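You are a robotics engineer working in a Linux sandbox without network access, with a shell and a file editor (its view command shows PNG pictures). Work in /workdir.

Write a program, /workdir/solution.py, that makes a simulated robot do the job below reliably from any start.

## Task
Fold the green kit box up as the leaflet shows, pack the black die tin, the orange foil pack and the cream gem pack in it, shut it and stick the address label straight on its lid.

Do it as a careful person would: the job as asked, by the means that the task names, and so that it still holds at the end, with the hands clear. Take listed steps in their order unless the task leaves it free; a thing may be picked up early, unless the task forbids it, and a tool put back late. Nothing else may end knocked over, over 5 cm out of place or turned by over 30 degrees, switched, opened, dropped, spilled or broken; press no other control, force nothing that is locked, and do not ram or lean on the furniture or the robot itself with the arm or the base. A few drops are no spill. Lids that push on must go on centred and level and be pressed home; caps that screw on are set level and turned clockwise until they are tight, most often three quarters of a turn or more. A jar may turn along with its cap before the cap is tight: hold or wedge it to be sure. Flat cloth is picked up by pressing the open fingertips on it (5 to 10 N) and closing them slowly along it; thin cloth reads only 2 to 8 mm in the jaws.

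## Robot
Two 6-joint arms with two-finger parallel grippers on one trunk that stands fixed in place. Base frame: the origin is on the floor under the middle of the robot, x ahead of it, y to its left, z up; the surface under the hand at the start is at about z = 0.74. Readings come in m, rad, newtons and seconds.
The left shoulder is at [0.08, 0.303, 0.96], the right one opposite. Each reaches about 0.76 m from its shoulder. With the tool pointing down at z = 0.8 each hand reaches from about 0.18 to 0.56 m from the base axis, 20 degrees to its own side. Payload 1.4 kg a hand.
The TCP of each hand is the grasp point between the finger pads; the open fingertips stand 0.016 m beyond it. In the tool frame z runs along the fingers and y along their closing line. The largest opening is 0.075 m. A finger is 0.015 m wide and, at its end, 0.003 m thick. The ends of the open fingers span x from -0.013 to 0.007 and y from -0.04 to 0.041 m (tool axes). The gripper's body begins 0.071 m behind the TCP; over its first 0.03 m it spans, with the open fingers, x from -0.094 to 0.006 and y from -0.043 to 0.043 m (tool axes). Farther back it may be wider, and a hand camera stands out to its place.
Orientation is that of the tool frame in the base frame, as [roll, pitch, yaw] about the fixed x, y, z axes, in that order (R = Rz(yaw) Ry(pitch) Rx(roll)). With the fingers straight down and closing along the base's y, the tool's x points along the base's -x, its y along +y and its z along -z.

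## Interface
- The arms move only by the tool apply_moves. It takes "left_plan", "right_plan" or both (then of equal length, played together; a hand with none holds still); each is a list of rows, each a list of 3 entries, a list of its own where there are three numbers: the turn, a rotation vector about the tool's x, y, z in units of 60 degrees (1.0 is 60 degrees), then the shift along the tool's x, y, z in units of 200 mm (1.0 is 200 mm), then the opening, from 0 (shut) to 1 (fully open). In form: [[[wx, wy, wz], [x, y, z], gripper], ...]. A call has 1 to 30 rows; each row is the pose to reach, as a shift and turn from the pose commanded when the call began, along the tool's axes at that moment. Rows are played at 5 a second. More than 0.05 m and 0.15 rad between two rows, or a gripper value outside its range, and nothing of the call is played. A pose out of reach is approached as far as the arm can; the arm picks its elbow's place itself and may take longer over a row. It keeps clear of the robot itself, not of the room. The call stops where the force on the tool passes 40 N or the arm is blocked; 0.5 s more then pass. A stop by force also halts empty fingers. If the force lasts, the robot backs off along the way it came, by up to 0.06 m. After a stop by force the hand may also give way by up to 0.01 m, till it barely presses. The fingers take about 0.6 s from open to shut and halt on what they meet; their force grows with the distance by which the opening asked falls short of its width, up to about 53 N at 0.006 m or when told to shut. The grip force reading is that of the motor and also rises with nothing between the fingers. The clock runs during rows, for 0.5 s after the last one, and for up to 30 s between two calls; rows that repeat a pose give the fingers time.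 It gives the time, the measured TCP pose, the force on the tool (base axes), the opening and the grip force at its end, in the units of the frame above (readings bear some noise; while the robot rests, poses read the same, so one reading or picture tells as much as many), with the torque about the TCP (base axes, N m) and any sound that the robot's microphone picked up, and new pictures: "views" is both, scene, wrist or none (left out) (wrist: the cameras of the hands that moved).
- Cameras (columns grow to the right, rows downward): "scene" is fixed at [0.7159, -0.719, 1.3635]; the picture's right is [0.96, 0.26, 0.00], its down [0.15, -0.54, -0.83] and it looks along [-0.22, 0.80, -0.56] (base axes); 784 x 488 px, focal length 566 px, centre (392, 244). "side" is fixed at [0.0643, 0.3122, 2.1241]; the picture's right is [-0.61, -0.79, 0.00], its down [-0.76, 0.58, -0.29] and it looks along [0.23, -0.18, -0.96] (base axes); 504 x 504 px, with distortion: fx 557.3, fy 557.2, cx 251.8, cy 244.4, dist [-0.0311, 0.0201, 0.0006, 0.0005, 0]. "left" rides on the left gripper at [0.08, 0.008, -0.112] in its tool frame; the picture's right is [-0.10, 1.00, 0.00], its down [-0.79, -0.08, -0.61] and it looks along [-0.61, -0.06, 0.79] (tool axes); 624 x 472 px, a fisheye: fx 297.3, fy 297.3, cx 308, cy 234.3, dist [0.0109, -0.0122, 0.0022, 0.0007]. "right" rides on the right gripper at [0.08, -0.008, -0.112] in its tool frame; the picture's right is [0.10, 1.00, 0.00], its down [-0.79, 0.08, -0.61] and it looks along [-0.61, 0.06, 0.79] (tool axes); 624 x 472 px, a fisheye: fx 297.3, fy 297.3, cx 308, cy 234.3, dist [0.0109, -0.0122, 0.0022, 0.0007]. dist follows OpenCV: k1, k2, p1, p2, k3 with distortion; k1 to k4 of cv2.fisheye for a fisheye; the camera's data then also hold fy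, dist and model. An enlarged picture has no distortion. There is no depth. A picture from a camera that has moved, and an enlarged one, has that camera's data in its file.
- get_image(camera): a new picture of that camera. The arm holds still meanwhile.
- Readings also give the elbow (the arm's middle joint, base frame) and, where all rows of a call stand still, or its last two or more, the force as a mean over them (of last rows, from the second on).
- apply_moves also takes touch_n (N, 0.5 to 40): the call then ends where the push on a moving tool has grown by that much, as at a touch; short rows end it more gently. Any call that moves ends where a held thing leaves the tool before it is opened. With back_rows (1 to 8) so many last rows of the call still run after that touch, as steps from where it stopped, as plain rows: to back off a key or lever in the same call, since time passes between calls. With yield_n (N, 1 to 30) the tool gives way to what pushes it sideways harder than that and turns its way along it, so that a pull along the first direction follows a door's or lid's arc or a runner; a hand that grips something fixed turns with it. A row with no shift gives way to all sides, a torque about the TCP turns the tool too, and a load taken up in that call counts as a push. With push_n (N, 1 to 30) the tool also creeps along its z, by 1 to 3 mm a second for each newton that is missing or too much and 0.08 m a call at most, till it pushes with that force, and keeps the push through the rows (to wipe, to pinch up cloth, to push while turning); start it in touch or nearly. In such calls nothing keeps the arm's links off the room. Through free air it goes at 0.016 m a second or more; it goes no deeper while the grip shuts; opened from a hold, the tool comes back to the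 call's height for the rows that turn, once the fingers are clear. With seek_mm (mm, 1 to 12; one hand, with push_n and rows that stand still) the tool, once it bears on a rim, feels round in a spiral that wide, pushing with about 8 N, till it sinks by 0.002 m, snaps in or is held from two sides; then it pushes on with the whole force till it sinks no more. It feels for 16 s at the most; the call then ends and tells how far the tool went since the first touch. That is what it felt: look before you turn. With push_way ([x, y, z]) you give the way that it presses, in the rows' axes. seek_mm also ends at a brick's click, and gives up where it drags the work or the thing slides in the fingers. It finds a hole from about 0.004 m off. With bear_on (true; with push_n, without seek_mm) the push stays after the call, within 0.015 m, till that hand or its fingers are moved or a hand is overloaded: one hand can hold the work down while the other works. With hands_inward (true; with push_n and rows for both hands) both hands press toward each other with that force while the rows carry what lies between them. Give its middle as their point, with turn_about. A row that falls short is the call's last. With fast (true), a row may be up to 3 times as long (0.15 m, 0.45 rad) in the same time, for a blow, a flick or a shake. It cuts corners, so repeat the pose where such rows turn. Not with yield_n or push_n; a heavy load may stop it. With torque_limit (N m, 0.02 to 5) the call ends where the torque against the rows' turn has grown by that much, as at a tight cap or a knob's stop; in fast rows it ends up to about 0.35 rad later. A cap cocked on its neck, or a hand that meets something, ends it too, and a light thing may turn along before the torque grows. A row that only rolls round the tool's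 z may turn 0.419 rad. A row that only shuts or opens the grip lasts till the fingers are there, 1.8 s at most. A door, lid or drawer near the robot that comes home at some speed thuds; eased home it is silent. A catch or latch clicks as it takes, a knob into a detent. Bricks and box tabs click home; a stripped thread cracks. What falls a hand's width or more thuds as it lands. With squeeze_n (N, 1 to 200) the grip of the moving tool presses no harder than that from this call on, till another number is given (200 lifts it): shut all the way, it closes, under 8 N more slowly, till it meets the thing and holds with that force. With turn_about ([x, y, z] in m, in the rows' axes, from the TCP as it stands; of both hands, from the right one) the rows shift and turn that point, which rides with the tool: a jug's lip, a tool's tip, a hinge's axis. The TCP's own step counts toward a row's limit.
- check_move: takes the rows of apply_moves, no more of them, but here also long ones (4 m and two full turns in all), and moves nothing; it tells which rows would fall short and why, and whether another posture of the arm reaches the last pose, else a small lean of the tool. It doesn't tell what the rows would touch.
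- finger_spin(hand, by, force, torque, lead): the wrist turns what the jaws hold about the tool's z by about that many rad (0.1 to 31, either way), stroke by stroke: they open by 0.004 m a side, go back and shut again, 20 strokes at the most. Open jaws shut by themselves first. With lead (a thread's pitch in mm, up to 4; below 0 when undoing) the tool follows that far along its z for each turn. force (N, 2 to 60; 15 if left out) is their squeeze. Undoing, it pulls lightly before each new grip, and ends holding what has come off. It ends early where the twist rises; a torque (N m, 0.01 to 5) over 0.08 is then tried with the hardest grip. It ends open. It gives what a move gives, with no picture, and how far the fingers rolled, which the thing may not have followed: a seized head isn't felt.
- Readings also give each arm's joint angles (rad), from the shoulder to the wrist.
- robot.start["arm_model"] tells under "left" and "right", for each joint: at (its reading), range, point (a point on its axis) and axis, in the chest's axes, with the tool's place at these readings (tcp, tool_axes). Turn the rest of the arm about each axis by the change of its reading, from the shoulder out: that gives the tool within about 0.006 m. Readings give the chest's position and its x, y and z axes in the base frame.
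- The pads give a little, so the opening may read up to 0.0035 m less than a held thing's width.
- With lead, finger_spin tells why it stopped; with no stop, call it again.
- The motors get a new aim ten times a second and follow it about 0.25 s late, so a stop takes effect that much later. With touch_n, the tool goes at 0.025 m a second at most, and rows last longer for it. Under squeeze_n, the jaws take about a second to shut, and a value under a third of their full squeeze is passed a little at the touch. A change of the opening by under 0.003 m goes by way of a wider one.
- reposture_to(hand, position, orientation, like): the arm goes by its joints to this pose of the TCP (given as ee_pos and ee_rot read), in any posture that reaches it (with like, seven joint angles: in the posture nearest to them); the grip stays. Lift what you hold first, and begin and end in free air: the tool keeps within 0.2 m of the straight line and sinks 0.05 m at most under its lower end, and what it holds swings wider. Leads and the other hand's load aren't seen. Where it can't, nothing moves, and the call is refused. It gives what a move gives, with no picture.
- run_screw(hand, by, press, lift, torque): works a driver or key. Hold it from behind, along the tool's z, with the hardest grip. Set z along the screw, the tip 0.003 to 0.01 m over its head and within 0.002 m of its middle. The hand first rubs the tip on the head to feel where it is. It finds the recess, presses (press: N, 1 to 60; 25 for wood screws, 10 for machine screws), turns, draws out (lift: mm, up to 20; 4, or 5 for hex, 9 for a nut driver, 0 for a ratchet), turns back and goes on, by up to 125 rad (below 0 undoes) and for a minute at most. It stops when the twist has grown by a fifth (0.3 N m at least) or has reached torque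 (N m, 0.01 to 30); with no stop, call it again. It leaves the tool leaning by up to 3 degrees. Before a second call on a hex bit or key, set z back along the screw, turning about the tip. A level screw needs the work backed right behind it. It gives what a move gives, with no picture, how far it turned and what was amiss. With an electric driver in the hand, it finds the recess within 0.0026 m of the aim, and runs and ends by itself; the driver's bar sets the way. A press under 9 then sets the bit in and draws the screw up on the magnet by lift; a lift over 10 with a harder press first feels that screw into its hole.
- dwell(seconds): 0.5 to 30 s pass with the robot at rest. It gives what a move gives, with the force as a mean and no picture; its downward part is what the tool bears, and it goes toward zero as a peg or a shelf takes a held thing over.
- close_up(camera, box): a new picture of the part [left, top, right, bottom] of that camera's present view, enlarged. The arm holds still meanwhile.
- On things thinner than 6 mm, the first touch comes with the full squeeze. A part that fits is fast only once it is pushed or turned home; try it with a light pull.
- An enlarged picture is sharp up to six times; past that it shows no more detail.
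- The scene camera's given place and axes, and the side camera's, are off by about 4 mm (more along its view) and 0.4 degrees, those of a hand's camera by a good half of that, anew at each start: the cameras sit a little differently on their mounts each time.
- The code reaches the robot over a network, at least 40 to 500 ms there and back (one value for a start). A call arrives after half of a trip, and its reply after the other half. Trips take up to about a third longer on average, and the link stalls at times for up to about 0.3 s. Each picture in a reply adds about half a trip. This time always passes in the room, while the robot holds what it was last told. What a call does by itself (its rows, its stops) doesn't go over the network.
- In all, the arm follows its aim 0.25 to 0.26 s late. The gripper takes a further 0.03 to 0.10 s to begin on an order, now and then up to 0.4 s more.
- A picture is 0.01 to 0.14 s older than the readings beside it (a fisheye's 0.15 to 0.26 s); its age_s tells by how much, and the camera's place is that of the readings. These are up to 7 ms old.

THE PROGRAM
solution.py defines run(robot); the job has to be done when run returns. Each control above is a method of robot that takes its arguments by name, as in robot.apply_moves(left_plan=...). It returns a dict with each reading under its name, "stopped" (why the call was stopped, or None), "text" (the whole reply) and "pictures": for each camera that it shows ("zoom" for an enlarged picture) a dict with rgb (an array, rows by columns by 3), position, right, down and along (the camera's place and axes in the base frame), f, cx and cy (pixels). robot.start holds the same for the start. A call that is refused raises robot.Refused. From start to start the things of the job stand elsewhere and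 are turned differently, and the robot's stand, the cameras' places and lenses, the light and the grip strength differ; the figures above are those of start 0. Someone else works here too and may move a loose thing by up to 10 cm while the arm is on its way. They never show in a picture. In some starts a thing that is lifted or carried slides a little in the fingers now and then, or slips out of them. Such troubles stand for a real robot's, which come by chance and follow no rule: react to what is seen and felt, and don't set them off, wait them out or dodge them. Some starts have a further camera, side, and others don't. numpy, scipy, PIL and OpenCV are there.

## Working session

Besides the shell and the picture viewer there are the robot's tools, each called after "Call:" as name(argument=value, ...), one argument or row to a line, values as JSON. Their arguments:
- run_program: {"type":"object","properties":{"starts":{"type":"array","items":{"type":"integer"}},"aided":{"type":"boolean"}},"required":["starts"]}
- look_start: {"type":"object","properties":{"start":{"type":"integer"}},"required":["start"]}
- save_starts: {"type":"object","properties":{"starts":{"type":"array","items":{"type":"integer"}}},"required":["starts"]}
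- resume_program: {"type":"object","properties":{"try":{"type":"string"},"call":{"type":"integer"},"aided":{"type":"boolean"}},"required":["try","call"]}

Start 0 reads:
clock: 0.0
left_ee_pos: [0.3418, 0.342, 0.9567]
left_ee_rot: [-3.141, 0.002, 3.137]
left_wrist_force: [-0.3, -0.4, -1.3]
left_ft_torque: [0.02, 0.0, 0.02]
left_width: 0.075
left_grip_force: 0.1
left_joint angles: [-0.127, 0.216, 0.0, 1.677, 1.246, 1.569, -0.134]
left_elbow: [0.1362, 0.31, 1.218]
right_ee_pos: [0.3002, -0.3901, 0.9528]
right_ee_rot: [-3.135, -0.009, 3.138]
right_wrist_force: [1.3, 0.1, -0.3]
right_ft_torque: [0.0, 0.02, 0.0]
right_width: 0.075
right_grip_force: 0.2
right_joint angles: [-0.304, 0.112, 0.0, 1.819, 1.218, 1.58, -0.298]
right_elbow: [0.1069, -0.3148, 1.222]
chest position: [0.0, 0.0002, 0.96]
chest axes: [[1.0, 0.0, 0.0], [0.0, 1.0, 0.0], [0.0, 0.0, 1.0]]
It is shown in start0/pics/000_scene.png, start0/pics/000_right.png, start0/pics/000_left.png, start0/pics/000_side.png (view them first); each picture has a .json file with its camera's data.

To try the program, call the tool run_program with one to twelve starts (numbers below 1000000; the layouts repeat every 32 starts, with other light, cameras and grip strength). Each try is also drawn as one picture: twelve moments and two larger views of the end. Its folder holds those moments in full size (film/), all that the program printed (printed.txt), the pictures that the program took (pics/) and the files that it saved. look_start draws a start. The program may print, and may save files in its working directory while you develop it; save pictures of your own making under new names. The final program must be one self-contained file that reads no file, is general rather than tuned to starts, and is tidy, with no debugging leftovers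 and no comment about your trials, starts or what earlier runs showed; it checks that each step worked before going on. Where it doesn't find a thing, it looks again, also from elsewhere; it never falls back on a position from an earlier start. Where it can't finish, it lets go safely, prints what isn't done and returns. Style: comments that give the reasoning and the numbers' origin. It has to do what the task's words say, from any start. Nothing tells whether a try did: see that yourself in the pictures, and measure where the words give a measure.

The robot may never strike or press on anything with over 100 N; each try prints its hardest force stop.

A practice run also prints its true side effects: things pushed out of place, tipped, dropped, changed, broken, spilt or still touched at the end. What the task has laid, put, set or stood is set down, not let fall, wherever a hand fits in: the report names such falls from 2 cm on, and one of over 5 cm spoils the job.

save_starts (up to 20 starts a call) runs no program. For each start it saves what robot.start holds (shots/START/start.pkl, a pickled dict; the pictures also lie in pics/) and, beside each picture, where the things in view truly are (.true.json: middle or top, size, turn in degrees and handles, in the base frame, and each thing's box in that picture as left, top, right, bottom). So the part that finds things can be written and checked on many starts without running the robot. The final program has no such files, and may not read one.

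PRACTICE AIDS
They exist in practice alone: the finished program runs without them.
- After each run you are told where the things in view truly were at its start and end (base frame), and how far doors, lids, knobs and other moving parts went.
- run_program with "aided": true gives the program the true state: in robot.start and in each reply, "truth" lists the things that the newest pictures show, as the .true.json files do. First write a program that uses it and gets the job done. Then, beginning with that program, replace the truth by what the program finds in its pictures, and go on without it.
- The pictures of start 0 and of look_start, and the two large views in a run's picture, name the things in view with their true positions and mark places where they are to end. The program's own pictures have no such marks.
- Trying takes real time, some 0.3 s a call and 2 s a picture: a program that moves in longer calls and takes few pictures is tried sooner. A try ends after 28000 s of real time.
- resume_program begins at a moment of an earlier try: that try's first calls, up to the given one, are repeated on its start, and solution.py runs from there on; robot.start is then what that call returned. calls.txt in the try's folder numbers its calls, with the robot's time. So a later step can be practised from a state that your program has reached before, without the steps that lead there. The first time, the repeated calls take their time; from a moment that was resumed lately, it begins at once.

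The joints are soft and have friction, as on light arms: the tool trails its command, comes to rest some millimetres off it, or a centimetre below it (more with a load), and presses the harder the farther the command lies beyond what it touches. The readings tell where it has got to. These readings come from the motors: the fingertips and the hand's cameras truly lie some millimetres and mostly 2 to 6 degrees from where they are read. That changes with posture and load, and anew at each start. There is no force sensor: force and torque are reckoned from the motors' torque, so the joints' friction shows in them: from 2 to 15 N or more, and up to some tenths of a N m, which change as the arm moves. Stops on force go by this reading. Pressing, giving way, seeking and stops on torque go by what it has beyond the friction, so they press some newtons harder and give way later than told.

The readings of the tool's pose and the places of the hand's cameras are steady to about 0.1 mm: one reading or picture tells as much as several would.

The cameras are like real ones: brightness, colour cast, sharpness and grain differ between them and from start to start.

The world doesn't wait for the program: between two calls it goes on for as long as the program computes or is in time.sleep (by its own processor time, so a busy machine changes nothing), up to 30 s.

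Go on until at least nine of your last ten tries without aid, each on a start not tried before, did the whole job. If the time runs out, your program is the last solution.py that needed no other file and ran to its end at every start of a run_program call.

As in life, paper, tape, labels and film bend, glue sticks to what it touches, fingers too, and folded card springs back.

```bash
cd /workdir; ls -laR . | head -50; nproc; free -g; python3 -V; for f in start0/pics/*.json; do echo $f; cat $f; echo; done
```

```text
.:
total 16
drwxr-xr-x  4 agent agent 4096 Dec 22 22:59 .
drwxr-xr-x 22 root  root  4096 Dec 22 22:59 ..
drwxr-xr-x  2 agent agent 4096 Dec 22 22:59 pics
drwxr-xr-x  3 agent agent 4096 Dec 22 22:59 start0

./pics:
total 8
drwxr-xr-x 2 agent agent 4096 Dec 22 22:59 .
drwxr-xr-x 4 agent agent 4096 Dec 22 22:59 ..

./start0:
total 12
drwxr-xr-x 3 agent agent 4096 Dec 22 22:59 .
drwxr-xr-x 4 agent agent 4096 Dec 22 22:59 ..
drwxr-xr-x 2 agent agent 4096 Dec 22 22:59 pics

./start0/pics:
total 1728
drwxr-xr-x 2 agent agent   4096 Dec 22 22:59 .
drwxr-xr-x 3 agent agent   4096 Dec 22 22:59 ..
-rw-r--r-- 1 agent agent    275 Jan  1  1970 000_left.json
-rw-r--r-- 1 agent agent 428114 Jan  1  1970 000_left.png
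-rw-r--r-- 1 agent agent    275 Jan  1  1970 000_right.json
-rw-r--r-- 1 agent agent 413234 Jan  1  1970 000_right.png
-rw-r--r-- 1 agent agent    196 Jan  1  1970 000_scene.json
-rw-r--r-- 1 agent agent 521280 Jan  1  1970 000_scene.png
-rw-r--r-- 1 agent agent    277 Jan  1  1970 000_side.json
-rw-r--r-- 1 agent agent 376357 Jan  1  1970 000_side.png
2
               total        used        free      shared  buff/cache   available
Mem:               3           0           3           0           0           3
Swap:              0           0           0
Python 3.13.15
start0/pics/000_left.json
{"position": [0.2622, 0.3487, 1.0678], "right": [0.1031, 0.9947, -0.0008], "down": [0.7858, -0.081, 0.6132], "along": [0.6099, -0.0638, -0.7899], "f": 297.3, "cx": 308.0, "cy": 234.3, "fy": 297.3, "dist": [0.0109, -0.0122, 0.0022, 0.0007], "model": "fisheye", "age_s": 0.205}
start0/pics/000_right.json
{"position": [0.2209, -0.3985, 1.0655], "right": [-0.0936, 0.9956, -0.0058], "down": [0.793, 0.0781, 0.6042], "along": [0.6021, 0.0519, -0.7968], "f": 297.3, "cx": 308.0, "cy": 234.3, "fy": 297.3, "dist": [0.0109, -0.0122, 0.0022, 0.0007], "model": "fisheye", "age_s": 0.232}
start0/pics/000_scene.json
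{"position": [0.7159, -0.719, 1.3635], "right": [0.965, 0.2622, 0.0], "down": [0.1456, -0.5357, -0.8318], "along": [-0.2181, 0.8027, -0.5551], "f": 566.1, "cx": 392.0, "cy": 244.0, "age_s": 0.041}
start0/pics/000_side.json
{"position": [0.0643, 0.3122, 2.1241], "right": [-0.6081, -0.7939, 0.0], "down": [-0.7597, 0.5819, -0.2903], "along": [0.2304, -0.1765, -0.9569], "f": 557.3, "cx": 251.8, "cy": 244.4, "fy": 557.2, "dist": [-0.0311, 0.0201, 0.0006, 0.0005, 0], "model": "radial", "age_s": 0.045}
```

View /workdir/start0/pics/000_scene.png

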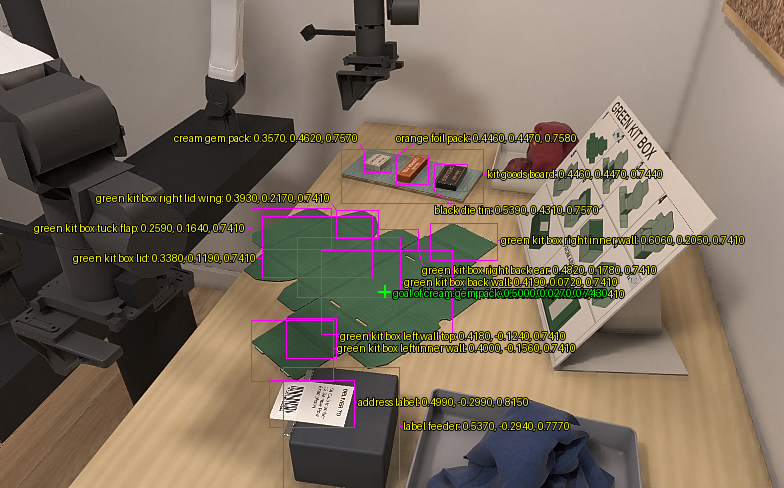

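View /workdir/start0/pics/000_right.png

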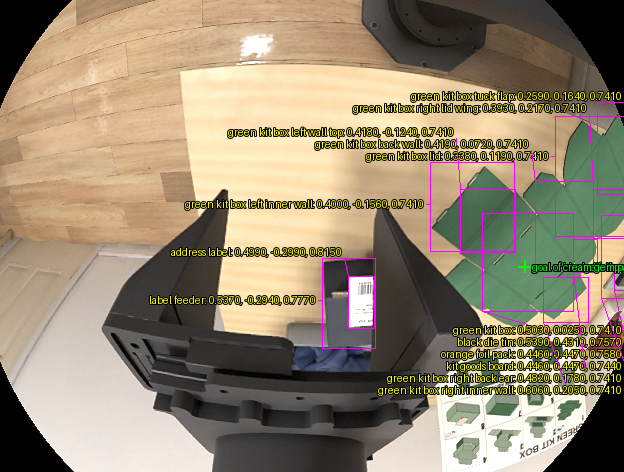

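View /workdir/start0/pics/000_left.png

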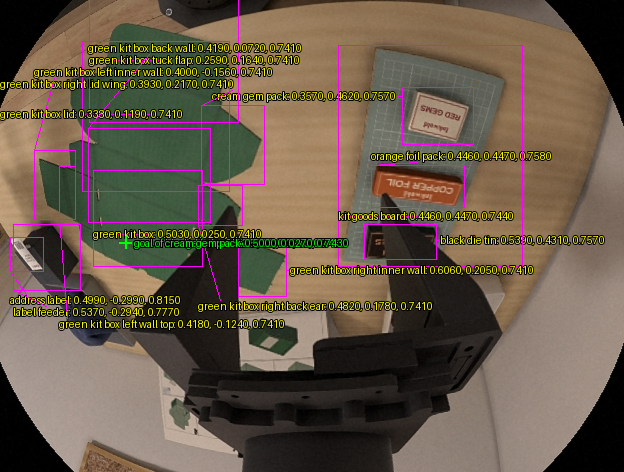

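View /workdir/start0/pics/000_side.png

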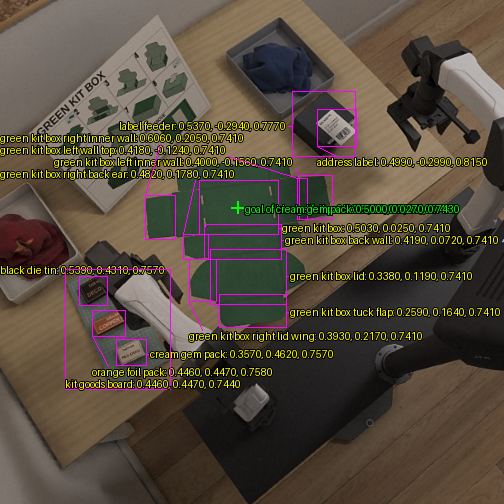

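Call:
save_starts(
  starts=[0,1,2,3,4,5,6,7,8,9,10,11,12,13,14,15],
)

```text
shots/0: start.pkl, pics/000_scene.true.json, pics/000_right.true.json, pics/000_left.true.json, pics/000_side.true.json
shots/1: start.pkl, pics/000_scene.true.json, pics/000_right.true.json, pics/000_left.true.json, pics/000_side.true.json
shots/2: start.pkl, pics/000_scene.true.json, pics/000_right.true.json, pics/000_left.true.json, pics/000_side.true.json
shots/3: start.pkl, pics/000_scene.true.json, pics/000_right.true.json, pics/000_left.true.json, pics/000_side.true.json
shots/4: start.pkl, pics/000_scene.true.json, pics/000_right.true.json, pics/000_left.true.json, pics/000_side.true.json
shots/5: start.pkl, pics/000_scene.true.json, pics/000_right.true.json, pics/000_left.true.json, pics/000_side.true.json
shots/6: start.pkl, pics/000_scene.true.json, pics/000_right.true.json, pics/000_left.true.json, pics/000_side.true.json
shots/7: start.pkl, pics/000_scene.true.json, pics/000_right.true.json, pics/000_left.true.json, pics/000_side.true.json
shots/8: start.pkl, pics/000_scene.true.json, pics/000_right.true.json, pics/000_left.true.json, pics/000_side.true.json
shots/9: start.pkl, pics/000_scene.true.json, pics/000_right.true.json, pics/000_left.true.json, pics/000_side.true.json
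shots/10: start.pkl, pics/000_scene.true.json, pics/000_right.true.json, pics/000_left.true.json, pics/000_side.true.json
shots/11: start.pkl, pics/000_scene.true.json, pics/000_right.true.json, pics/000_left.true.json, pics/000_side.true.json
shots/12: start.pkl, pics/000_scene.true.json, pics/000_right.true.json, pics/000_left.true.json, pics/000_side.true.json
shots/13: start.pkl, pics/000_scene.true.json, pics/000_right.true.json, pics/000_left.true.json, pics/000_side.true.json
shots/14: start.pkl, pics/000_scene.true.json, pics/000_right.true.json, pics/000_left.true.json, pics/000_side.true.json
shots/15: start.pkl, pics/000_scene.true.json, pics/000_right.true.json, pics/000_left.true.json, pics/000_side.true.json
```

```bash
cd /workdir; cat > solution.py <<'EOF'
import numpy as np, pickle
from PIL import Image
def run(robot):
    s = robot.start
    for k,v in s.items():
        if k!='pictures': print(k, ':', v)
    for k,v in s['pictures'].items():
        print(k, {a:b for a,b in v.items() if a!='rgb'})
    print([m for m in dir(robot)])
    r = robot.close_up(camera='scene', box=[490,90,730,380])
    print(r['text'])
    print(r.keys())
    print({a:b for a,b in r['pictures']['zoom'].items() if a!='rgb'}, r['pictures']['zoom']['rgb'].shape)
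    r = robot.close_up(camera='scene', box=[240,190,520,390])
    r = robot.close_up(camera='scene', box=[250,350,420,488])
    r = robot.close_up(camera='side', box=[20,10,230,220])
    r = robot.close_up(camera='side', box=[140,150,340,350])
    r = robot.close_up(camera='right', box=[430,360,600,472])
EOF
```

```text
(no output)
```

Call:
run_program(
  starts=[0],
  aided=true,
)

```text
start 0: the program ran to its end; ended at 1 s after 6 calls; force stops 0; side effects: none; picture: runs/002_start0/film.png
truly, at the start (base frame, m): green kit box middle [0.503, 0.025, 0.741], turned 60.0 degrees; black die tin middle [0.539, 0.431, 0.757], turned -96.0 degrees; green kit box inside top [0.5, 0.027, 0.743], turned 60.0 degrees; orange foil pack middle [0.446, 0.447, 0.758], turned -100.0 degrees; cream gem pack middle [0.357, 0.462, 0.757], turned -103.0 degrees; address label middle [0.499, -0.299, 0.815], turned -83.0 degrees; green kit box right lid wing middle [0.393, 0.217, 0.741], turned to 0.0 degrees (shut 90.0, open 0.0); kit goods board middle [0.446, 0.447, 0.744], turned -100.0 degrees; green kit box tuck flap middle [0.259, 0.164, 0.741], turned to -0.0 degrees (shut 90.0, open 0.0); green kit box right back ear middle [0.482, 0.178, 0.741], turned to 0.0 degrees (shut 90.0, open 0.0); green kit box lid middle [0.338, 0.119, 0.741], turned to 0.0 degrees (shut 90.0, open 0.0); label feeder middle [0.537, -0.294, 0.777], turned -83.0 degrees; green kit box left inner wall middle [0.4, -0.156, 0.741], turned to 0.0 degrees (shut 90.0, open 0.0); green kit box back wall middle [0.419, 0.072, 0.741], turned to -0.0 degrees (shut 90.0, open 0.0); green kit box left wall top middle [0.418, -0.124, 0.741], turned to 0.0 degrees (shut 90.0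, open 0.0); green kit box right inner wall middle [0.606, 0.205, 0.741], turned to 0.0 degrees (shut 90.0, open 0.0)
truly, at the end (base frame, m): green kit box middle [0.503, 0.025, 0.741], turned 60.0 degrees; black die tin middle [0.539, 0.431, 0.757], turned -96.0 degrees; green kit box inside top [0.5, 0.027, 0.743], turned 60.0 degrees; orange foil pack middle [0.446, 0.447, 0.758], turned -100.0 degrees; cream gem pack middle [0.357, 0.462, 0.757], turned -103.0 degrees; address label middle [0.499, -0.299, 0.815], turned -83.0 degrees; green kit box right lid wing middle [0.393, 0.217, 0.741], turned to 0.0 degrees (shut 90.0, open 0.0); kit goods board middle [0.446, 0.447, 0.744], turned -100.0 degrees; green kit box tuck flap middle [0.259, 0.164, 0.741], turned to -0.0 degrees (shut 90.0, open 0.0); green kit box right back ear middle [0.482, 0.178, 0.741], turned to 0.0 degrees (shut 90.0, open 0.0); green kit box lid middle [0.338, 0.119, 0.741], turned to 0.0 degrees (shut 90.0, open 0.0); label feeder middle [0.537, -0.294, 0.777], turned -83.0 degrees; green kit box left inner wall middle [0.4, -0.156, 0.741], turned to 0.0 degrees (shut 90.0, open 0.0); green kit box back wall middle [0.419, 0.072, 0.741], turned to -0.0 degrees (shut 90.0, open 0.0); green kit box left wall top middle [0.418, -0.124, 0.741], turned to 0.0 degrees (shut 90.0, open 0.0); green kit box right inner wall middle [0.606, 0.205, 0.741], turned to 0.0 degrees (shut 90.0, open 0.0)
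truly, parts that move: green kit box right lid wing turns from 90 (shut) to 0 (open) degrees: 0 at the start, 0 to 0 on the way, 0 at the end; green kit box tuck flap turns from 90 (shut) to 0 (open) degrees: -0 at the start, -0 to -0 on the way, -0 at the end; green kit box right back ear turns from 90 (shut) to 0 (open) degrees: 0 at the start, 0 to 0 on the way, 0 at the end; green kit box lid turns from 90 (shut) to 0 (open) degrees: 0 at the start, 0 to 0 on the way, 0 at the end; green kit box left inner wall turns from 90 (shut) to 0 (open) degrees: 0 at the start, 0 to 0 on the way, 0 at the end; green kit box back wall turns from 90 (shut) to 0 (open) degrees: -0 at the start, -0 to -0 on the way, -0 at the end; green kit box left wall top turns from 90 (shut) to 0 (open) degrees: 0 at the start, 0 to 0 on the way, 0 at the end; green kit box right inner wall turns from 90 (shut) to 0 (open) degrees: 0 at the start, 0 to 0 on the way, 0 at the end
], [0.3833, -0.401, 0.1584], [0.3453, -0.3895, 0.1234]], 'axis': [[0.0, 0.0, 1.0], [0.2983, 0.9545, 0.0], [0.0, 0.0, 0.0], [0.2983, 0.9545, 0.0], [0.2983, 0.9545, 0.0], [-0.9545, 0.2983, 0.0062], [-0.0084, -0.0061, -0.9999]], 'slides': [False, False, False, False, False, False, False], 'tcp': [0.3002, -0.3901, -0.0072], 'tool_axes': [[-1.0, 0.0037, 0.0084], [0.0037, 1.0, -0.0062], [-0.0084, -0.0061, -0.9999]]}}
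scene {'position': array([ 0.7159, -0.719 ,  1.3635]), 'right': array([0.965 , 0.2622, 0.    ]), 'down': array([ 0.1456, -0.5357, -0.8318]), 'along': array([-0.2181,  0.8027, -0.5551]), 'f': 566.1, 'cx': 392.0, 'cy': 244.0, 'age_s': 0.041}
right {'position': array([ 0.2209, -0.3985,  1.0655]), 'right': array([-0.0936,  0.9956, -0.0058]), 'down': array([0.793 , 0.0781, 0.6042]), 'along': array([ 0.6021,  0.0519, -0.7968]), 'f': 297.3, 'cx': 308.0, 'cy': 234.3, 'fy': 297.3, 'dist': array([ 0.0109, -0.0122,  0.0022,  0.0007]), 'model': 'fisheye', 'age_s': 0.232}
left {'position': array([0.2622, 0.3487, 1.0678]), 'right': array([ 1.031e-01,  9.947e-01, -8.000e-04]), 'down': array([ 0.7858, -0.081 ,  0.6132]), 'along': array([ 0.6099, -0.0638, -0.7899]), 'f': 297.3, 'cx': 308.0, 'cy': 234.3, 'fy': 297.3, 'dist': array([ 0.0109, -0.0122,  0.0022,  0.0007]), 'model': 'fisheye', 'age_s': 0.205}
side {'position': array([0.0643, 0.3122, 2.1241]), 'right': array([-0.6081, -0.7939,  0.    ]), 'down': array([-0.7597,  0.5819, -0.2903]), 'along': array([ 0.2304, -0.1765, -0.9569]), 'f': 557.3, 'cx': 251.8, 'cy': 244.4, 'fy': 557.2, 'dist': array([-0.0311,  0.0201,  0.0006,  0.0005,  0.    ]), 'model': 'radial', 'age_s': 0.045}
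['Refused', '__class__', '__delattr__', '__dict__', '__dir__', '__doc__', '__eq__', '__firstlineno__', '__format__', '__ge__', '__getattr__', '__getattribute__', '__getstate__', '__gt__', '__hash__', '__init__', '__init_subclass__', '__le__', '__lt__', '__module__', '__ne__', '__new__', '__reduce__', '__reduce_ex__', '__repr__', '__setattr__', '__sizeof__', '__static_attributes__', '__str__', '__subclasshook__', '__weakref__', '_answer', '_n', 'start']
1.68 times; it has an f, cx and cy of its own
dict_keys(['stopped', 'text', '1.68 times; it has an f, cx and cy of its own', 'truth', 'pictures'])
{'position': array([ 0.7159, -0.719 ,  1.3635]), 'right': array([0.965 , 0.2622, 0.    ]), 'down': array([ 0.1456, -0.5357, -0.8318]), 'along': array([-0.2181,  0.8027, -0.5551]), 'f': 952.5, 'cx': 124.4, 'cy': 259.1, 'age_s': 0.018} (488, 784, 3)
```

```bash
cd /workdir; ls -R runs/002_start0 shots/0; cat runs/002_start0/printed.txt | cut -c1-6000; cat runs/002_start0/calls.txt; cat shots/0/pics/000_scene.true.json
```

```text
runs/002_start0:
calls.txt
film
film.png
pics
printed.txt
solution.py

runs/002_start0/film:
00_0s.png
01_0s.png
02_0s.png
03_0s.png
04_0s.png
05_0s.png
06_1s.png
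07_1s.png
08_1s.png
09_1s.png
10_1s.png
11_1s.png

runs/002_start0/pics:
000_left.json
000_left.png
000_right.json
000_right.png
000_scene.json
000_scene.png
000_side.json
000_side.png
001_zoom.json
001_zoom.png
002_zoom.json
002_zoom.png
003_zoom.json
003_zoom.png
004_zoom.json
004_zoom.png
005_zoom.json
005_zoom.png
006_zoom.json
006_zoom.png

shots/0:
pics
start.pkl

shots/0/pics:
000_left.json
000_left.png
000_left.true.json
000_right.json
000_right.png
000_right.true.json
000_scene.json
000_scene.png
000_scene.true.json
000_side.json
000_side.png
000_side.true.json
stopped : None
text : clock: 0.0
left_ee_pos: [0.3418, 0.342, 0.9567]
left_ee_rot: [-3.141, 0.002, 3.137]
left_wrist_force: [-0.3, -0.4, -1.3]
left_ft_torque: [0.02, 0.0, 0.02]
left_width: 0.075
left_grip_force: 0.1
left_joint angles: [-0.127, 0.216, 0.0, 1.677, 1.246, 1.569, -0.134]
left_elbow: [0.1362, 0.31, 1.218]
right_ee_pos: [0.3002, -0.3901, 0.9528]
right_ee_rot: [-3.135, -0.009, 3.138]
right_wrist_force: [1.3, 0.1, -0.3]
right_ft_torque: [0.0, 0.02, 0.0]
right_width: 0.075
right_grip_force: 0.2
right_joint angles: [-0.304, 0.112, 0.0, 1.819, 1.218, 1.58, -0.298]
right_elbow: [0.1069, -0.3148, 1.222]
chest position: [0.0, 0.0002, 0.96]
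chest axes: [[1.0, 0.0, 0.0], [0.0, 1.0, 0.0], [0.0, 0.0, 1.0]]
clock : 0.0
left_ee_pos : [0.3418, 0.342, 0.9567]
left_ee_rot : [-3.141, 0.002, 3.137]
left_wrist_force : [-0.3, -0.4, -1.3]
left_ft_torque : [0.02, 0.0, 0.02]
left_width : 0.075
left_grip_force : 0.1
left_joint angles : [-0.127, 0.216, 0.0, 1.677, 1.246, 1.569, -0.134]
left_elbow : [0.1362, 0.31, 1.218]
right_ee_pos : [0.3002, -0.3901, 0.9528]
right_ee_rot : [-3.135, -0.009, 3.138]
right_wrist_force : [1.3, 0.1, -0.3]
right_ft_torque : [0.0, 0.02, 0.0]
right_width : 0.075
right_grip_force : 0.2
right_joint angles : [-0.304, 0.112, 0.0, 1.819, 1.218, 1.58, -0.298]
right_elbow : [0.1069, -0.3148, 1.222]
chest position : [0.0, 0.0002, 0.96]
chest axes : [[1.0, 0.0, 0.0], [0.0, 1.0, 0.0], [0.0, 0.0, 1.0]]
truth : [{'name': 'green kit box', 'centre': [0.503, 0.025, 0.741], 'size': [0.196, 0.123, 0.003], 'yaw': 60.0, 'tilt': 0, 'foot_top_z': [0.74, 0.743]}, {'name': 'black die tin', 'centre': [0.539, 0.431, 0.757], 'size': [0.095, 0.052, 0.016], 'yaw': -96.0, 'tilt': 0, 'foot_top_z': [0.749, 0.765]}, {'name': 'green kit box inside', 'top': [0.5, 0.027, 0.743], 'size': [0.152, 0.096], 'yaw': 60.0}, {'name': 'orange foil pack', 'centre': [0.446, 0.447, 0.758], 'size': [0.11, 0.034, 0.018], 'yaw': -100.0, 'tilt': 0, 'foot_top_z': [0.749, 0.767]}, {'name': 'cream gem pack', 'centre': [0.357, 0.462, 0.757], 'size': [0.06, 0.044, 0.016], 'yaw': -103.0, 'tilt': 0, 'foot_top_z': [0.749, 0.765]}, {'name': 'address label', 'centre': [0.499, -0.299, 0.815], 'size': [0.06, 0.09, 0.0], 'yaw': -83.0, 'tilt': 0, 'foot_top_z': [0.814, 0.816]}, {'name': 'green kit box right lid wing', 'centre': [0.393, 0.217, 0.741], 'handles': [[0.396, 0.246, 0.741]], 'moves': 'turns', 'axis': [0.87, -0.5, 0.0], 'pivot': [0.382, 0.194, 0.741], 'now':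 0.0, 'shut_open': [90.0, 0.0]}, {'name': 'kit goods board', 'centre': [0.446, 0.447, 0.744], 'size': [0.15, 0.3, 0.009], 'yaw': -100.0, 'tilt': 0, 'foot_top_z': [0.74, 0.749]}, {'name': 'green kit box tuck flap', 'centre': [0.259, 0.164, 0.741], 'handles': [[0.239, 0.176, 0.741]], 'moves': 'turns', 'axis': [0.5, 0.87, 0.0], 'pivot': [0.286, 0.149, 0.741], 'now': -0.0, 'shut_open': [90.0, 0.0]}, {'name': 'green kit box right back ear', 'centre': [0.482, 0.178, 0.741], 'handles': [[0.496, 0.195, 0.741]], 'moves': 'turns', 'axis': [0.87, -0.5, 0.0], 'pivot': [0.466, 0.155, 0.741], 'now': 0.0, 'shut_open': [90.0, 0.0]}, {'name': 'green kit box lid', 'centre': [0.338, 0.119, 0.741], 'moves': 'turns', 'axis': [0.5, 0.87, 0.0], 'pivot': [0.39, 0.089, 0.741], 'now': 0.0, 'shut_open': [90.0, 0.0]}, {'name': 'label feeder', 'centre': [0.537, -0.294, 0.777], 'size': [0.12, 0.118, 0.075], 'yaw': -83.0, 'tilt': 0, 'foot_top_z': [0.74, 0.815]}, {'name': 'green kit box left inner wall', 'centre': [0.4, -0.156, 0.741], 'handles': [[0.387, -0.179, 0.741]], 'moves': 'turns', 'axis': [-0.87, 0.5, 0.0], 'pivot': [0.417, -0.127, 0.741], 'now': 0.0, 'shut_open': [90.0, 0.0]}, {'name': 'green kit box back wall', 'centre': [0.419, 0.072, 0.741], 'moves': 'turns', 'axis': [0.5, 0.87, 0.0], 'pivot': [0.45, 0.055, 0.741], 'now': -0.0, 'shut_open': [90.0, 0.0]}, {'name': 'green kit box left wall top', 'centre': [0.418, -0.124, 0.741], 'moves': 'turns', 'axis': [-0.87, 0.5, 0.0], 'pivot': [0.42, -0.121, 0.741], 'now': 0.0, 'shut_open': [90.0, 0.0]}, {'name': 'green kit box right inner wall', 'centre': [0.606, 0.205, 0.741], 'handles': [[0.619, 0.228, 0.741]], 'moves': 'turns', 'axis': [0.87, -0.5, 0.0], 'pivot': [0.589, 0.176, 0.741], 'now': 0.0, 'shut_open': [90.0, 0.0]}]
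arm_model : {'left': {'at': [-0.12811, 0.2166, 0.0, 1.67691, 1.24617, 1.56975, -0.13387], 'range': [[-2.58309, 3.01942], [-1.53589, 2.05949], [0.0, 0.0], [0.03491, 3.05433], [-1.53589, 1.53589], [0.03491, 3.10669], [-2.05949, 2.05949]], 'point': [[0.06, 0.3, -0.0409], [0.0798, 0.3025, 0.0], [0.0798, 0.3025, 0.0], [0.1361, 0.3098, 0.2578], [0.3854, 0.3419, 0.237], [0.4247, 0.347, 0.1631], [0.3856, 0.3419, 0.1277]], 'axis': [[0.0, 0.0, -1.0], [-0.1278, 0.9918, 0.0], [0.0, 0.0, 0.0], [-0.1278, 0.9918, 0.0], [-0.1278, 0.9918, 0.0], [0.9918, 0.1278, 0.0018], [-0.002, 0.0008, 1.0]], 'slides': [False, False, False, False, False, False, False], 'tcp': [0.3419, 0.3421, -0.0034], 'tool_axes': [[-1.0, 0.0057, -0.002], [0.0057, 1.0, -0.0008], [0.002, -0.0008, -1.0]]}, 'right': {'at': [-0.30281, 0.111, 0.0, 1.81811, 1.21876, 1.57917, -0.29915], 'range': [[-2.58309, 3.01942], [-1.53589, 2.05949], [0.0, 0.0], [0.03491, 3.05433], [-1.53589, 1.53589], [0.03491, 3.10669], [-2.05949, 2.05949]], 'point': [[0.06, -0.3, -0.0409], [0.0791, -0.3059, 0.0], [0.0791, -0.3059, 0.0], [0.107, -0.3147, 0.2624], [0.3461, -0.3894, 0.2327], [0.3833, -0.401, 0.1584], [0.3453, -0.3895, 0.1234]], 'axis': [[0.0, 0.0, 1.0], [0.2983, 0.9545, 0.0], [0.0, 0.0, 0.0], [0.2983, 0.9545, 0.0], [0.2983, 0.9545, 0.0], [-0.9545, 0.2983, 0.0062], [-0.0084, -0.0061, -0.9999]], 'slides': [False, False, False, False, False, False, False], 'tcp': [0.3002, -0.3901, -0.0072], 'tool_axes': [[-1.0, 0.0037, 0.0084], [0.0037, 1.0, -0.0062], [-0.0084, -0.0061, -0.9999]]}}
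scene {'position': array([ 0.7159, -0.719 ,  1.3635]), 'right': array([0.965 , 0.2622, 0.    ]), 'down': array([ 0.1456, -0.5357, -0.8318]), 'along': array([-0.2181,  0.8027, -0.5551]), 'f': 566.1, 'cx': 392.0, 'cy': 244.0, 'age_s': 0.041}
right {'position': array([ 0.2209, -0.3985,  1.0655]), 'right': array([-0.0936,  0.9956, -0.0058]), 'down': array([0.793 , 0.0781, 0.6042]), 'along': array([ 0.6021,  0.0519, -0.7968]), 'f': 297.3, 'cx': 308.0, 'cy': 234.3, 'fy': 297.3, 'dist': array([ 0.0109, -0.0122,  0.0022,  0.0007]), 'model': 'fisheye', 'age_s': 0.232}
left {'position': array([0.2622, 0.3487, 1.0678]), 'right': array([ 1.031e-01,  9.947e-01, -8.000e-04]), 'down': array([ 0.7858, -0.081 ,  0.6132]), 'along': array([ 0.6099, -0.0638, -0.7899]), 'f': 297.3, 'cx': 308.0, 'cy': 234.3, 'fy': 297.3, 'dist': array([ 0.0109, -0.0122,  0.0022,  0.0007]), 'model': 'fisheye', 'age_s': 0.205}
side {'position': array([0.0643, 0.3122, 2.1241]), 'right': array([-0.6081, -0.7939,  0.    ]), 'down': array([-0.7597,  0.5819, -0.2903]), 'along': array([ 0.2304, -0.1765, -0.9569]), 'f': 557.3, 'cx': 251.8, 'cy': 244.4, 'fy': 557.2, 'dist': array([-0.0311,  0.0201,  0.0006,  0.0005,  0.    ]), 'model': 'radial', 'age_s': 0.045}
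['Refused', '__class__', '__delattr__', '__dict__', '__dir__', '__doc__', '__eq__', '__firstlineno__', '__format__', '__ge__', '__getattr__', '__getattribute__', '__getstate__', '__gt__', '__hash__', '__init__', '__init_subclass__', '__le__', '__lt__', '__module__', '__ne__', '__new__', '__reduce__', '__reduce_ex__', '__repr__', '__setattr__', '__sizeof__', '__static_attributes__', '__str__', '__subclasshook__', '__weakref__', '_answer', '_n', 'start']
1.68 times; it has an f, cx and cy of its own
dict_keys(['stopped', 'text', '1.68 times; it has an f, cx and cy of its own', 'truth', 'pictures'])
{'position': array([ 0.7159, -0.719 ,  1.3635]), 'right': array([0.965 , 0.2622, 0.    ]), 'down': array([ 0.1456, -0.5357, -0.8318]), 'along': array([-0.2181,  0.8027, -0.5551]), 'f': 952.5, 'cx': 124.4, 'cy': 259.1, 'age_s': 0.018} (488, 784, 3)
1 0.1 s close_up
2 0.3 s close_up
3 0.5 s close_up
4 0.7 s close_up
5 0.9 s close_up
6 1.1 s close_up
{"time_s": 0.0, "things": [{"name": "green kit box", "centre": [0.503, 0.025, 0.741], "size": [0.196, 0.123, 0.003], "yaw": 60.0, "tilt": 0, "foot_top_z": [0.74, 0.743], "box": [321, 250, 452, 334]}, {"name": "black die tin", "centre": [0.539, 0.431, 0.757], "size": [0.095, 0.052, 0.016], "yaw": -96.0, "tilt": 0, "foot_top_z": [0.749, 0.765], "box": [434, 164, 467, 191]}, {"name": "green kit box inside", "top": [0.5, 0.027, 0.743], "size": [0.152, 0.096], "yaw": 60.0}, {"name": "orange foil pack", "centre": [0.446, 0.447, 0.758], "size": [0.11, 0.034, 0.018], "yaw": -100.0, "tilt": 0, "foot_top_z": [0.749, 0.767], "box": [396, 155, 428, 184]}, {"name": "cream gem pack", "centre": [0.357, 0.462, 0.757], "size": [0.06, 0.044, 0.016], "yaw": -103.0, "tilt": 0, "foot_top_z": [0.749, 0.765], "box": [364, 153, 391, 172]}, {"name": "address label",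 "centre": [0.499, -0.299, 0.815], "size": [0.06, 0.09, 0.0], "yaw": -83.0, "tilt": 0, "foot_top_z": [0.814, 0.816], "box": [269, 380, 354, 427]}, {"name": "green kit box right lid wing", "centre": [0.393, 0.217, 0.741], "handles": [[0.396, 0.246, 0.741]], "moves": "turns", "axis": [0.87, -0.5, 0.0], "pivot": [0.382, 0.194, 0.741], "now": 0.0, "shut_open": [90.0, 0.0], "box": [336, 210, 378, 238]}, {"name": "kit goods board", "centre": [0.446, 0.447, 0.744], "size": [0.15, 0.3, 0.009], "yaw": -100.0, "tilt": 0, "foot_top_z": [0.74, 0.749], "box": [341, 149, 483, 203]}, {"name": "green kit box tuck flap", "centre": [0.259, 0.164, 0.741], "handles": [[0.239, 0.176, 0.741]], "moves": "turns", "axis": [0.5, 0.87, 0.0], "pivot": [0.286, 0.149, 0.741], "now": -0.0, "shut_open": [90.0, 0.0], "box": [251, 208, 331, 249]}, {"name": "green kit box right back ear", "centre": [0.482, 0.178, 0.741], "handles": [[0.496, 0.195, 0.741]], "moves": "turns", "axis": [0.87, -0.5, 0.0], "pivot": [0.466, 0.155, 0.741], "now": 0.0, "shut_open": [90.0, 0.0], "box": [377, 229, 418, 250]}, {"name": "green kit box lid", "centre": [0.338, 0.119, 0.741], "moves": "turns", "axis": [0.5, 0.87, 0.0], "pivot": [0.39, 0.089, 0.741], "now": 0.0, "shut_open": [90.0, 0.0], "box": [262, 216, 372, 277]}, {"name": "label feeder", "centre": [0.537, -0.294, 0.777], "size": [0.12, 0.118, 0.075], "yaw": -83.0, "tilt": 0, "foot_top_z": [0.74, 0.815], "box": [283, 367, 399, 488]}, {"name": "green kit box left inner wall", "centre": [0.4, -0.156, 0.741], "handles": [[0.387, -0.179, 0.741]], "moves": "turns", "axis": [-0.87, 0.5, 0.0], "pivot": [0.417, -0.127, 0.741], "now": 0.0, "shut_open": [90.0, 0.0], "box": [251, 320, 333, 381]}, {"name": "green kit box back wall", "centre": [0.419, 0.072, 0.741], "moves": "turns",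 "axis": [0.5, 0.87, 0.0], "pivot": [0.45, 0.055, 0.741], "now": -0.0, "shut_open": [90.0, 0.0], "box": [297, 237, 400, 297]}, {"name": "green kit box left wall top", "centre": [0.418, -0.124, 0.741], "moves": "turns", "axis": [-0.87, 0.5, 0.0], "pivot": [0.42, -0.121, 0.741], "now": 0.0, "shut_open": [90.0, 0.0], "box": [286, 318, 336, 358]}, {"name": "green kit box right inner wall", "centre": [0.606, 0.205, 0.741], "handles": [[0.619, 0.228, 0.741]], "moves": "turns", "axis": [0.87, -0.5, 0.0], "pivot": [0.589, 0.176, 0.741], "now": 0.0, "shut_open": [90.0, 0.0], "box": [430, 223, 497, 260]}]}
```

View /workdir/runs/002_start0/pics/001_zoom.png

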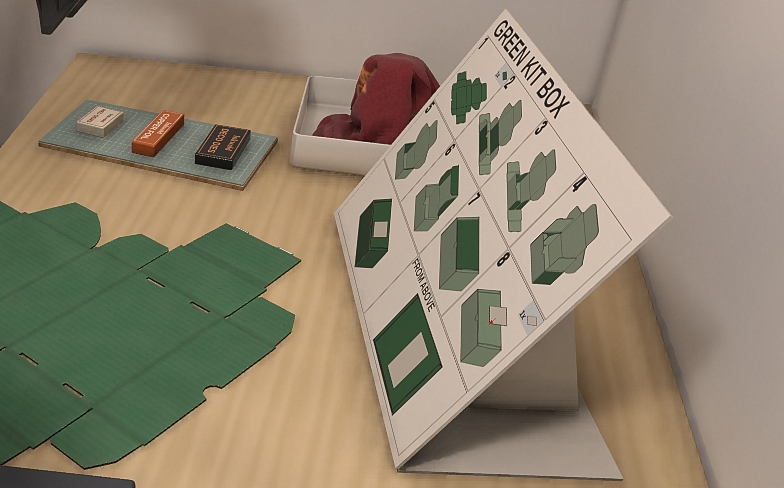

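View /workdir/runs/002_start0/pics/002_zoom.png

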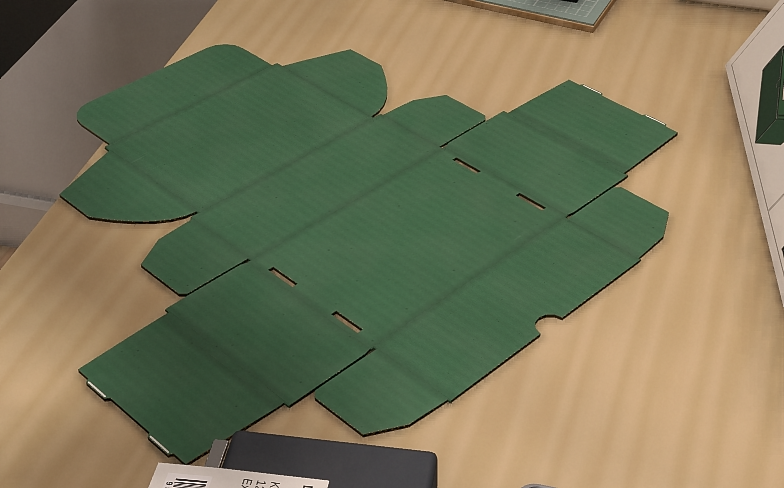

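View /workdir/runs/002_start0/pics/003_zoom.png

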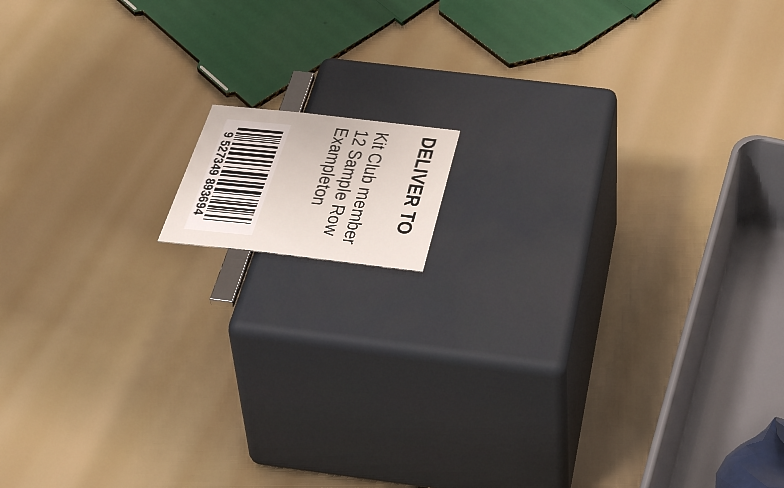

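View /workdir/runs/002_start0/pics/005_zoom.png

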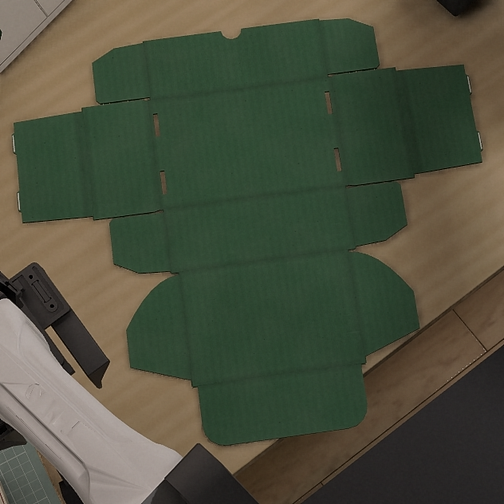

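```bash
cd /workdir; cat > /tmp/m.py <<'EOF'
import pickle, numpy as np
from PIL import Image
ims=[]
for s in range(16):
    d=pickle.load(open(f'shots/{s}/start.pkl','rb'))
    ims.append(Image.fromarray(d['pictures']['scene']['rgb']).resize((490,305)))
    print(s, list(d['pictures']), d['pictures']['scene']['position'], d['pictures']['scene']['f'], d['pictures']['scene']['rgb'].shape, d['left_ee_pos'], d['right_ee_pos'], d['chest position'])
W=Image.new('RGB',(490*4,305*4))
for i,im in enumerate(ims): W.paste(im,((i%4)*490,(i//4)*305))
W.save('/tmp/all.png')
EOF
python3 /tmp/m.py
```

```text
0 ['scene', 'right', 'left', 'side'] [ 0.7159 -0.719   1.3635] 566.1 (488, 784, 3) [0.3418, 0.342, 0.9567] [0.3002, -0.3901, 0.9528] [0.0, 0.0002, 0.96]
1 ['scene', 'right', 'left', 'side'] [ 0.4888 -0.7822  1.3798] 575.6 (488, 784, 3) [0.1946, 0.5233, 0.956] [0.3036, -0.3848, 0.9544] [0.0, 0.0001, 0.96]
2 ['scene', 'right', 'left', 'side'] [ 0.8212 -0.7733  1.5537] 512.4 (488, 784, 3) [0.2947, 0.1588, 0.9881] [0.3067, -0.1329, 0.9566] [-0.0002, -0.0001, 0.9602]
3 ['scene', 'right', 'left', 'side'] [ 0.2627 -0.6629  1.5529] 656.8 (488, 784, 3) [0.3182, 0.2343, 0.9555] [0.2686, -0.0543, 0.9959] [0.0, -0.0001, 0.9599]
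4 ['scene', 'right', 'left', 'side'] [-0.1528 -0.6679  1.974 ] 670.4 (488, 784, 3) [0.3399, 0.203, 0.9565] [0.3006, -0.1455, 0.997] [0.0, 0.0001, 0.9599]
5 ['scene', 'right', 'left', 'side'] [-0.2057 -0.3889  1.5898] 670.4 (488, 784, 3) [0.312, 0.2439, 1.0101] [0.2949, -0.4065, 0.9564] [0.0001, 0.0, 0.96]
6 ['scene', 'right', 'left', 'side'] [ 0.7601 -0.6019  1.6519] 600.2 (488, 784, 3) [0.2835, 0.178, 1.0011] [0.2876, -0.4221, 1.0137] [0.0, 0.0001, 0.96]
7 ['scene', 'right', 'left', 'side'] [ 0.3647 -1.031   1.6771] 670.4 (488, 784, 3) [0.1784, 0.5314, 0.9573] [0.2728, 0.009, 0.9572] [-0.0, -0.0, 0.96]
8 ['scene', 'right', 'left', 'side'] [ 0.1019 -0.7014  1.5561] 541.8 (488, 784, 3) [0.3321, 0.2156, 0.9566] [0.3132, -0.1154, 0.9571] [0.0, -0.0001, 0.9601]
9 ['scene', 'right', 'left', 'side'] [ 0.522  -0.6787  1.5691] 507.9 (488, 784, 3) [0.2887, 0.3115, 0.9564] [0.2739, -0.013, 0.9568] [-0.0, -0.0002, 0.9599]
10 ['scene', 'right', 'left', 'side'] [ 0.7308 -0.6271  2.0264] 670.4 (488, 784, 3) [0.1584, 0.5412, 0.9568] [0.2727, 0.0117, 0.9569] [-0.0001, -0.0001, 0.9599]
11 ['scene', 'right', 'left', 'side'] [ 0.2254 -0.7895  1.4533] 670.4 (488, 784, 3) [0.2838, 0.1787, 1.0241] [0.2627, -0.0793, 1.0077] [-0.0, -0.0001, 0.9599]
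12 ['scene', 'right', 'left', 'side'] [ 0.2293 -0.5944  1.5879] 475.4 (488, 784, 3) [0.1802, 0.5283, 0.9826] [0.308, -0.3693, 0.9539] [0.0, -0.0001, 0.9602]
13 ['scene', 'right', 'left', 'side'] [ 0.6592 -0.6358  1.5336] 512.8 (488, 784, 3) [0.2867, 0.352, 1.0068] [0.3094, -0.3648, 0.9785] [0.0, 0.0002, 0.9602]
14 ['scene', 'right', 'left', 'side'] [ 0.2594 -0.69    1.4546] 545.1 (488, 784, 3) [0.1926, 0.5253, 0.9827] [0.2721, -0.0268, 0.9569] [-0.0, -0.0, 0.9598]
15 ['scene', 'right', 'left', 'side'] [ 0.1215 -0.8253  1.8769] 662.4 (488, 784, 3) [0.226, 0.5011, 0.9836] [0.2893, -0.4207, 0.9555] [0.0001, 0.0001, 0.9599]
```

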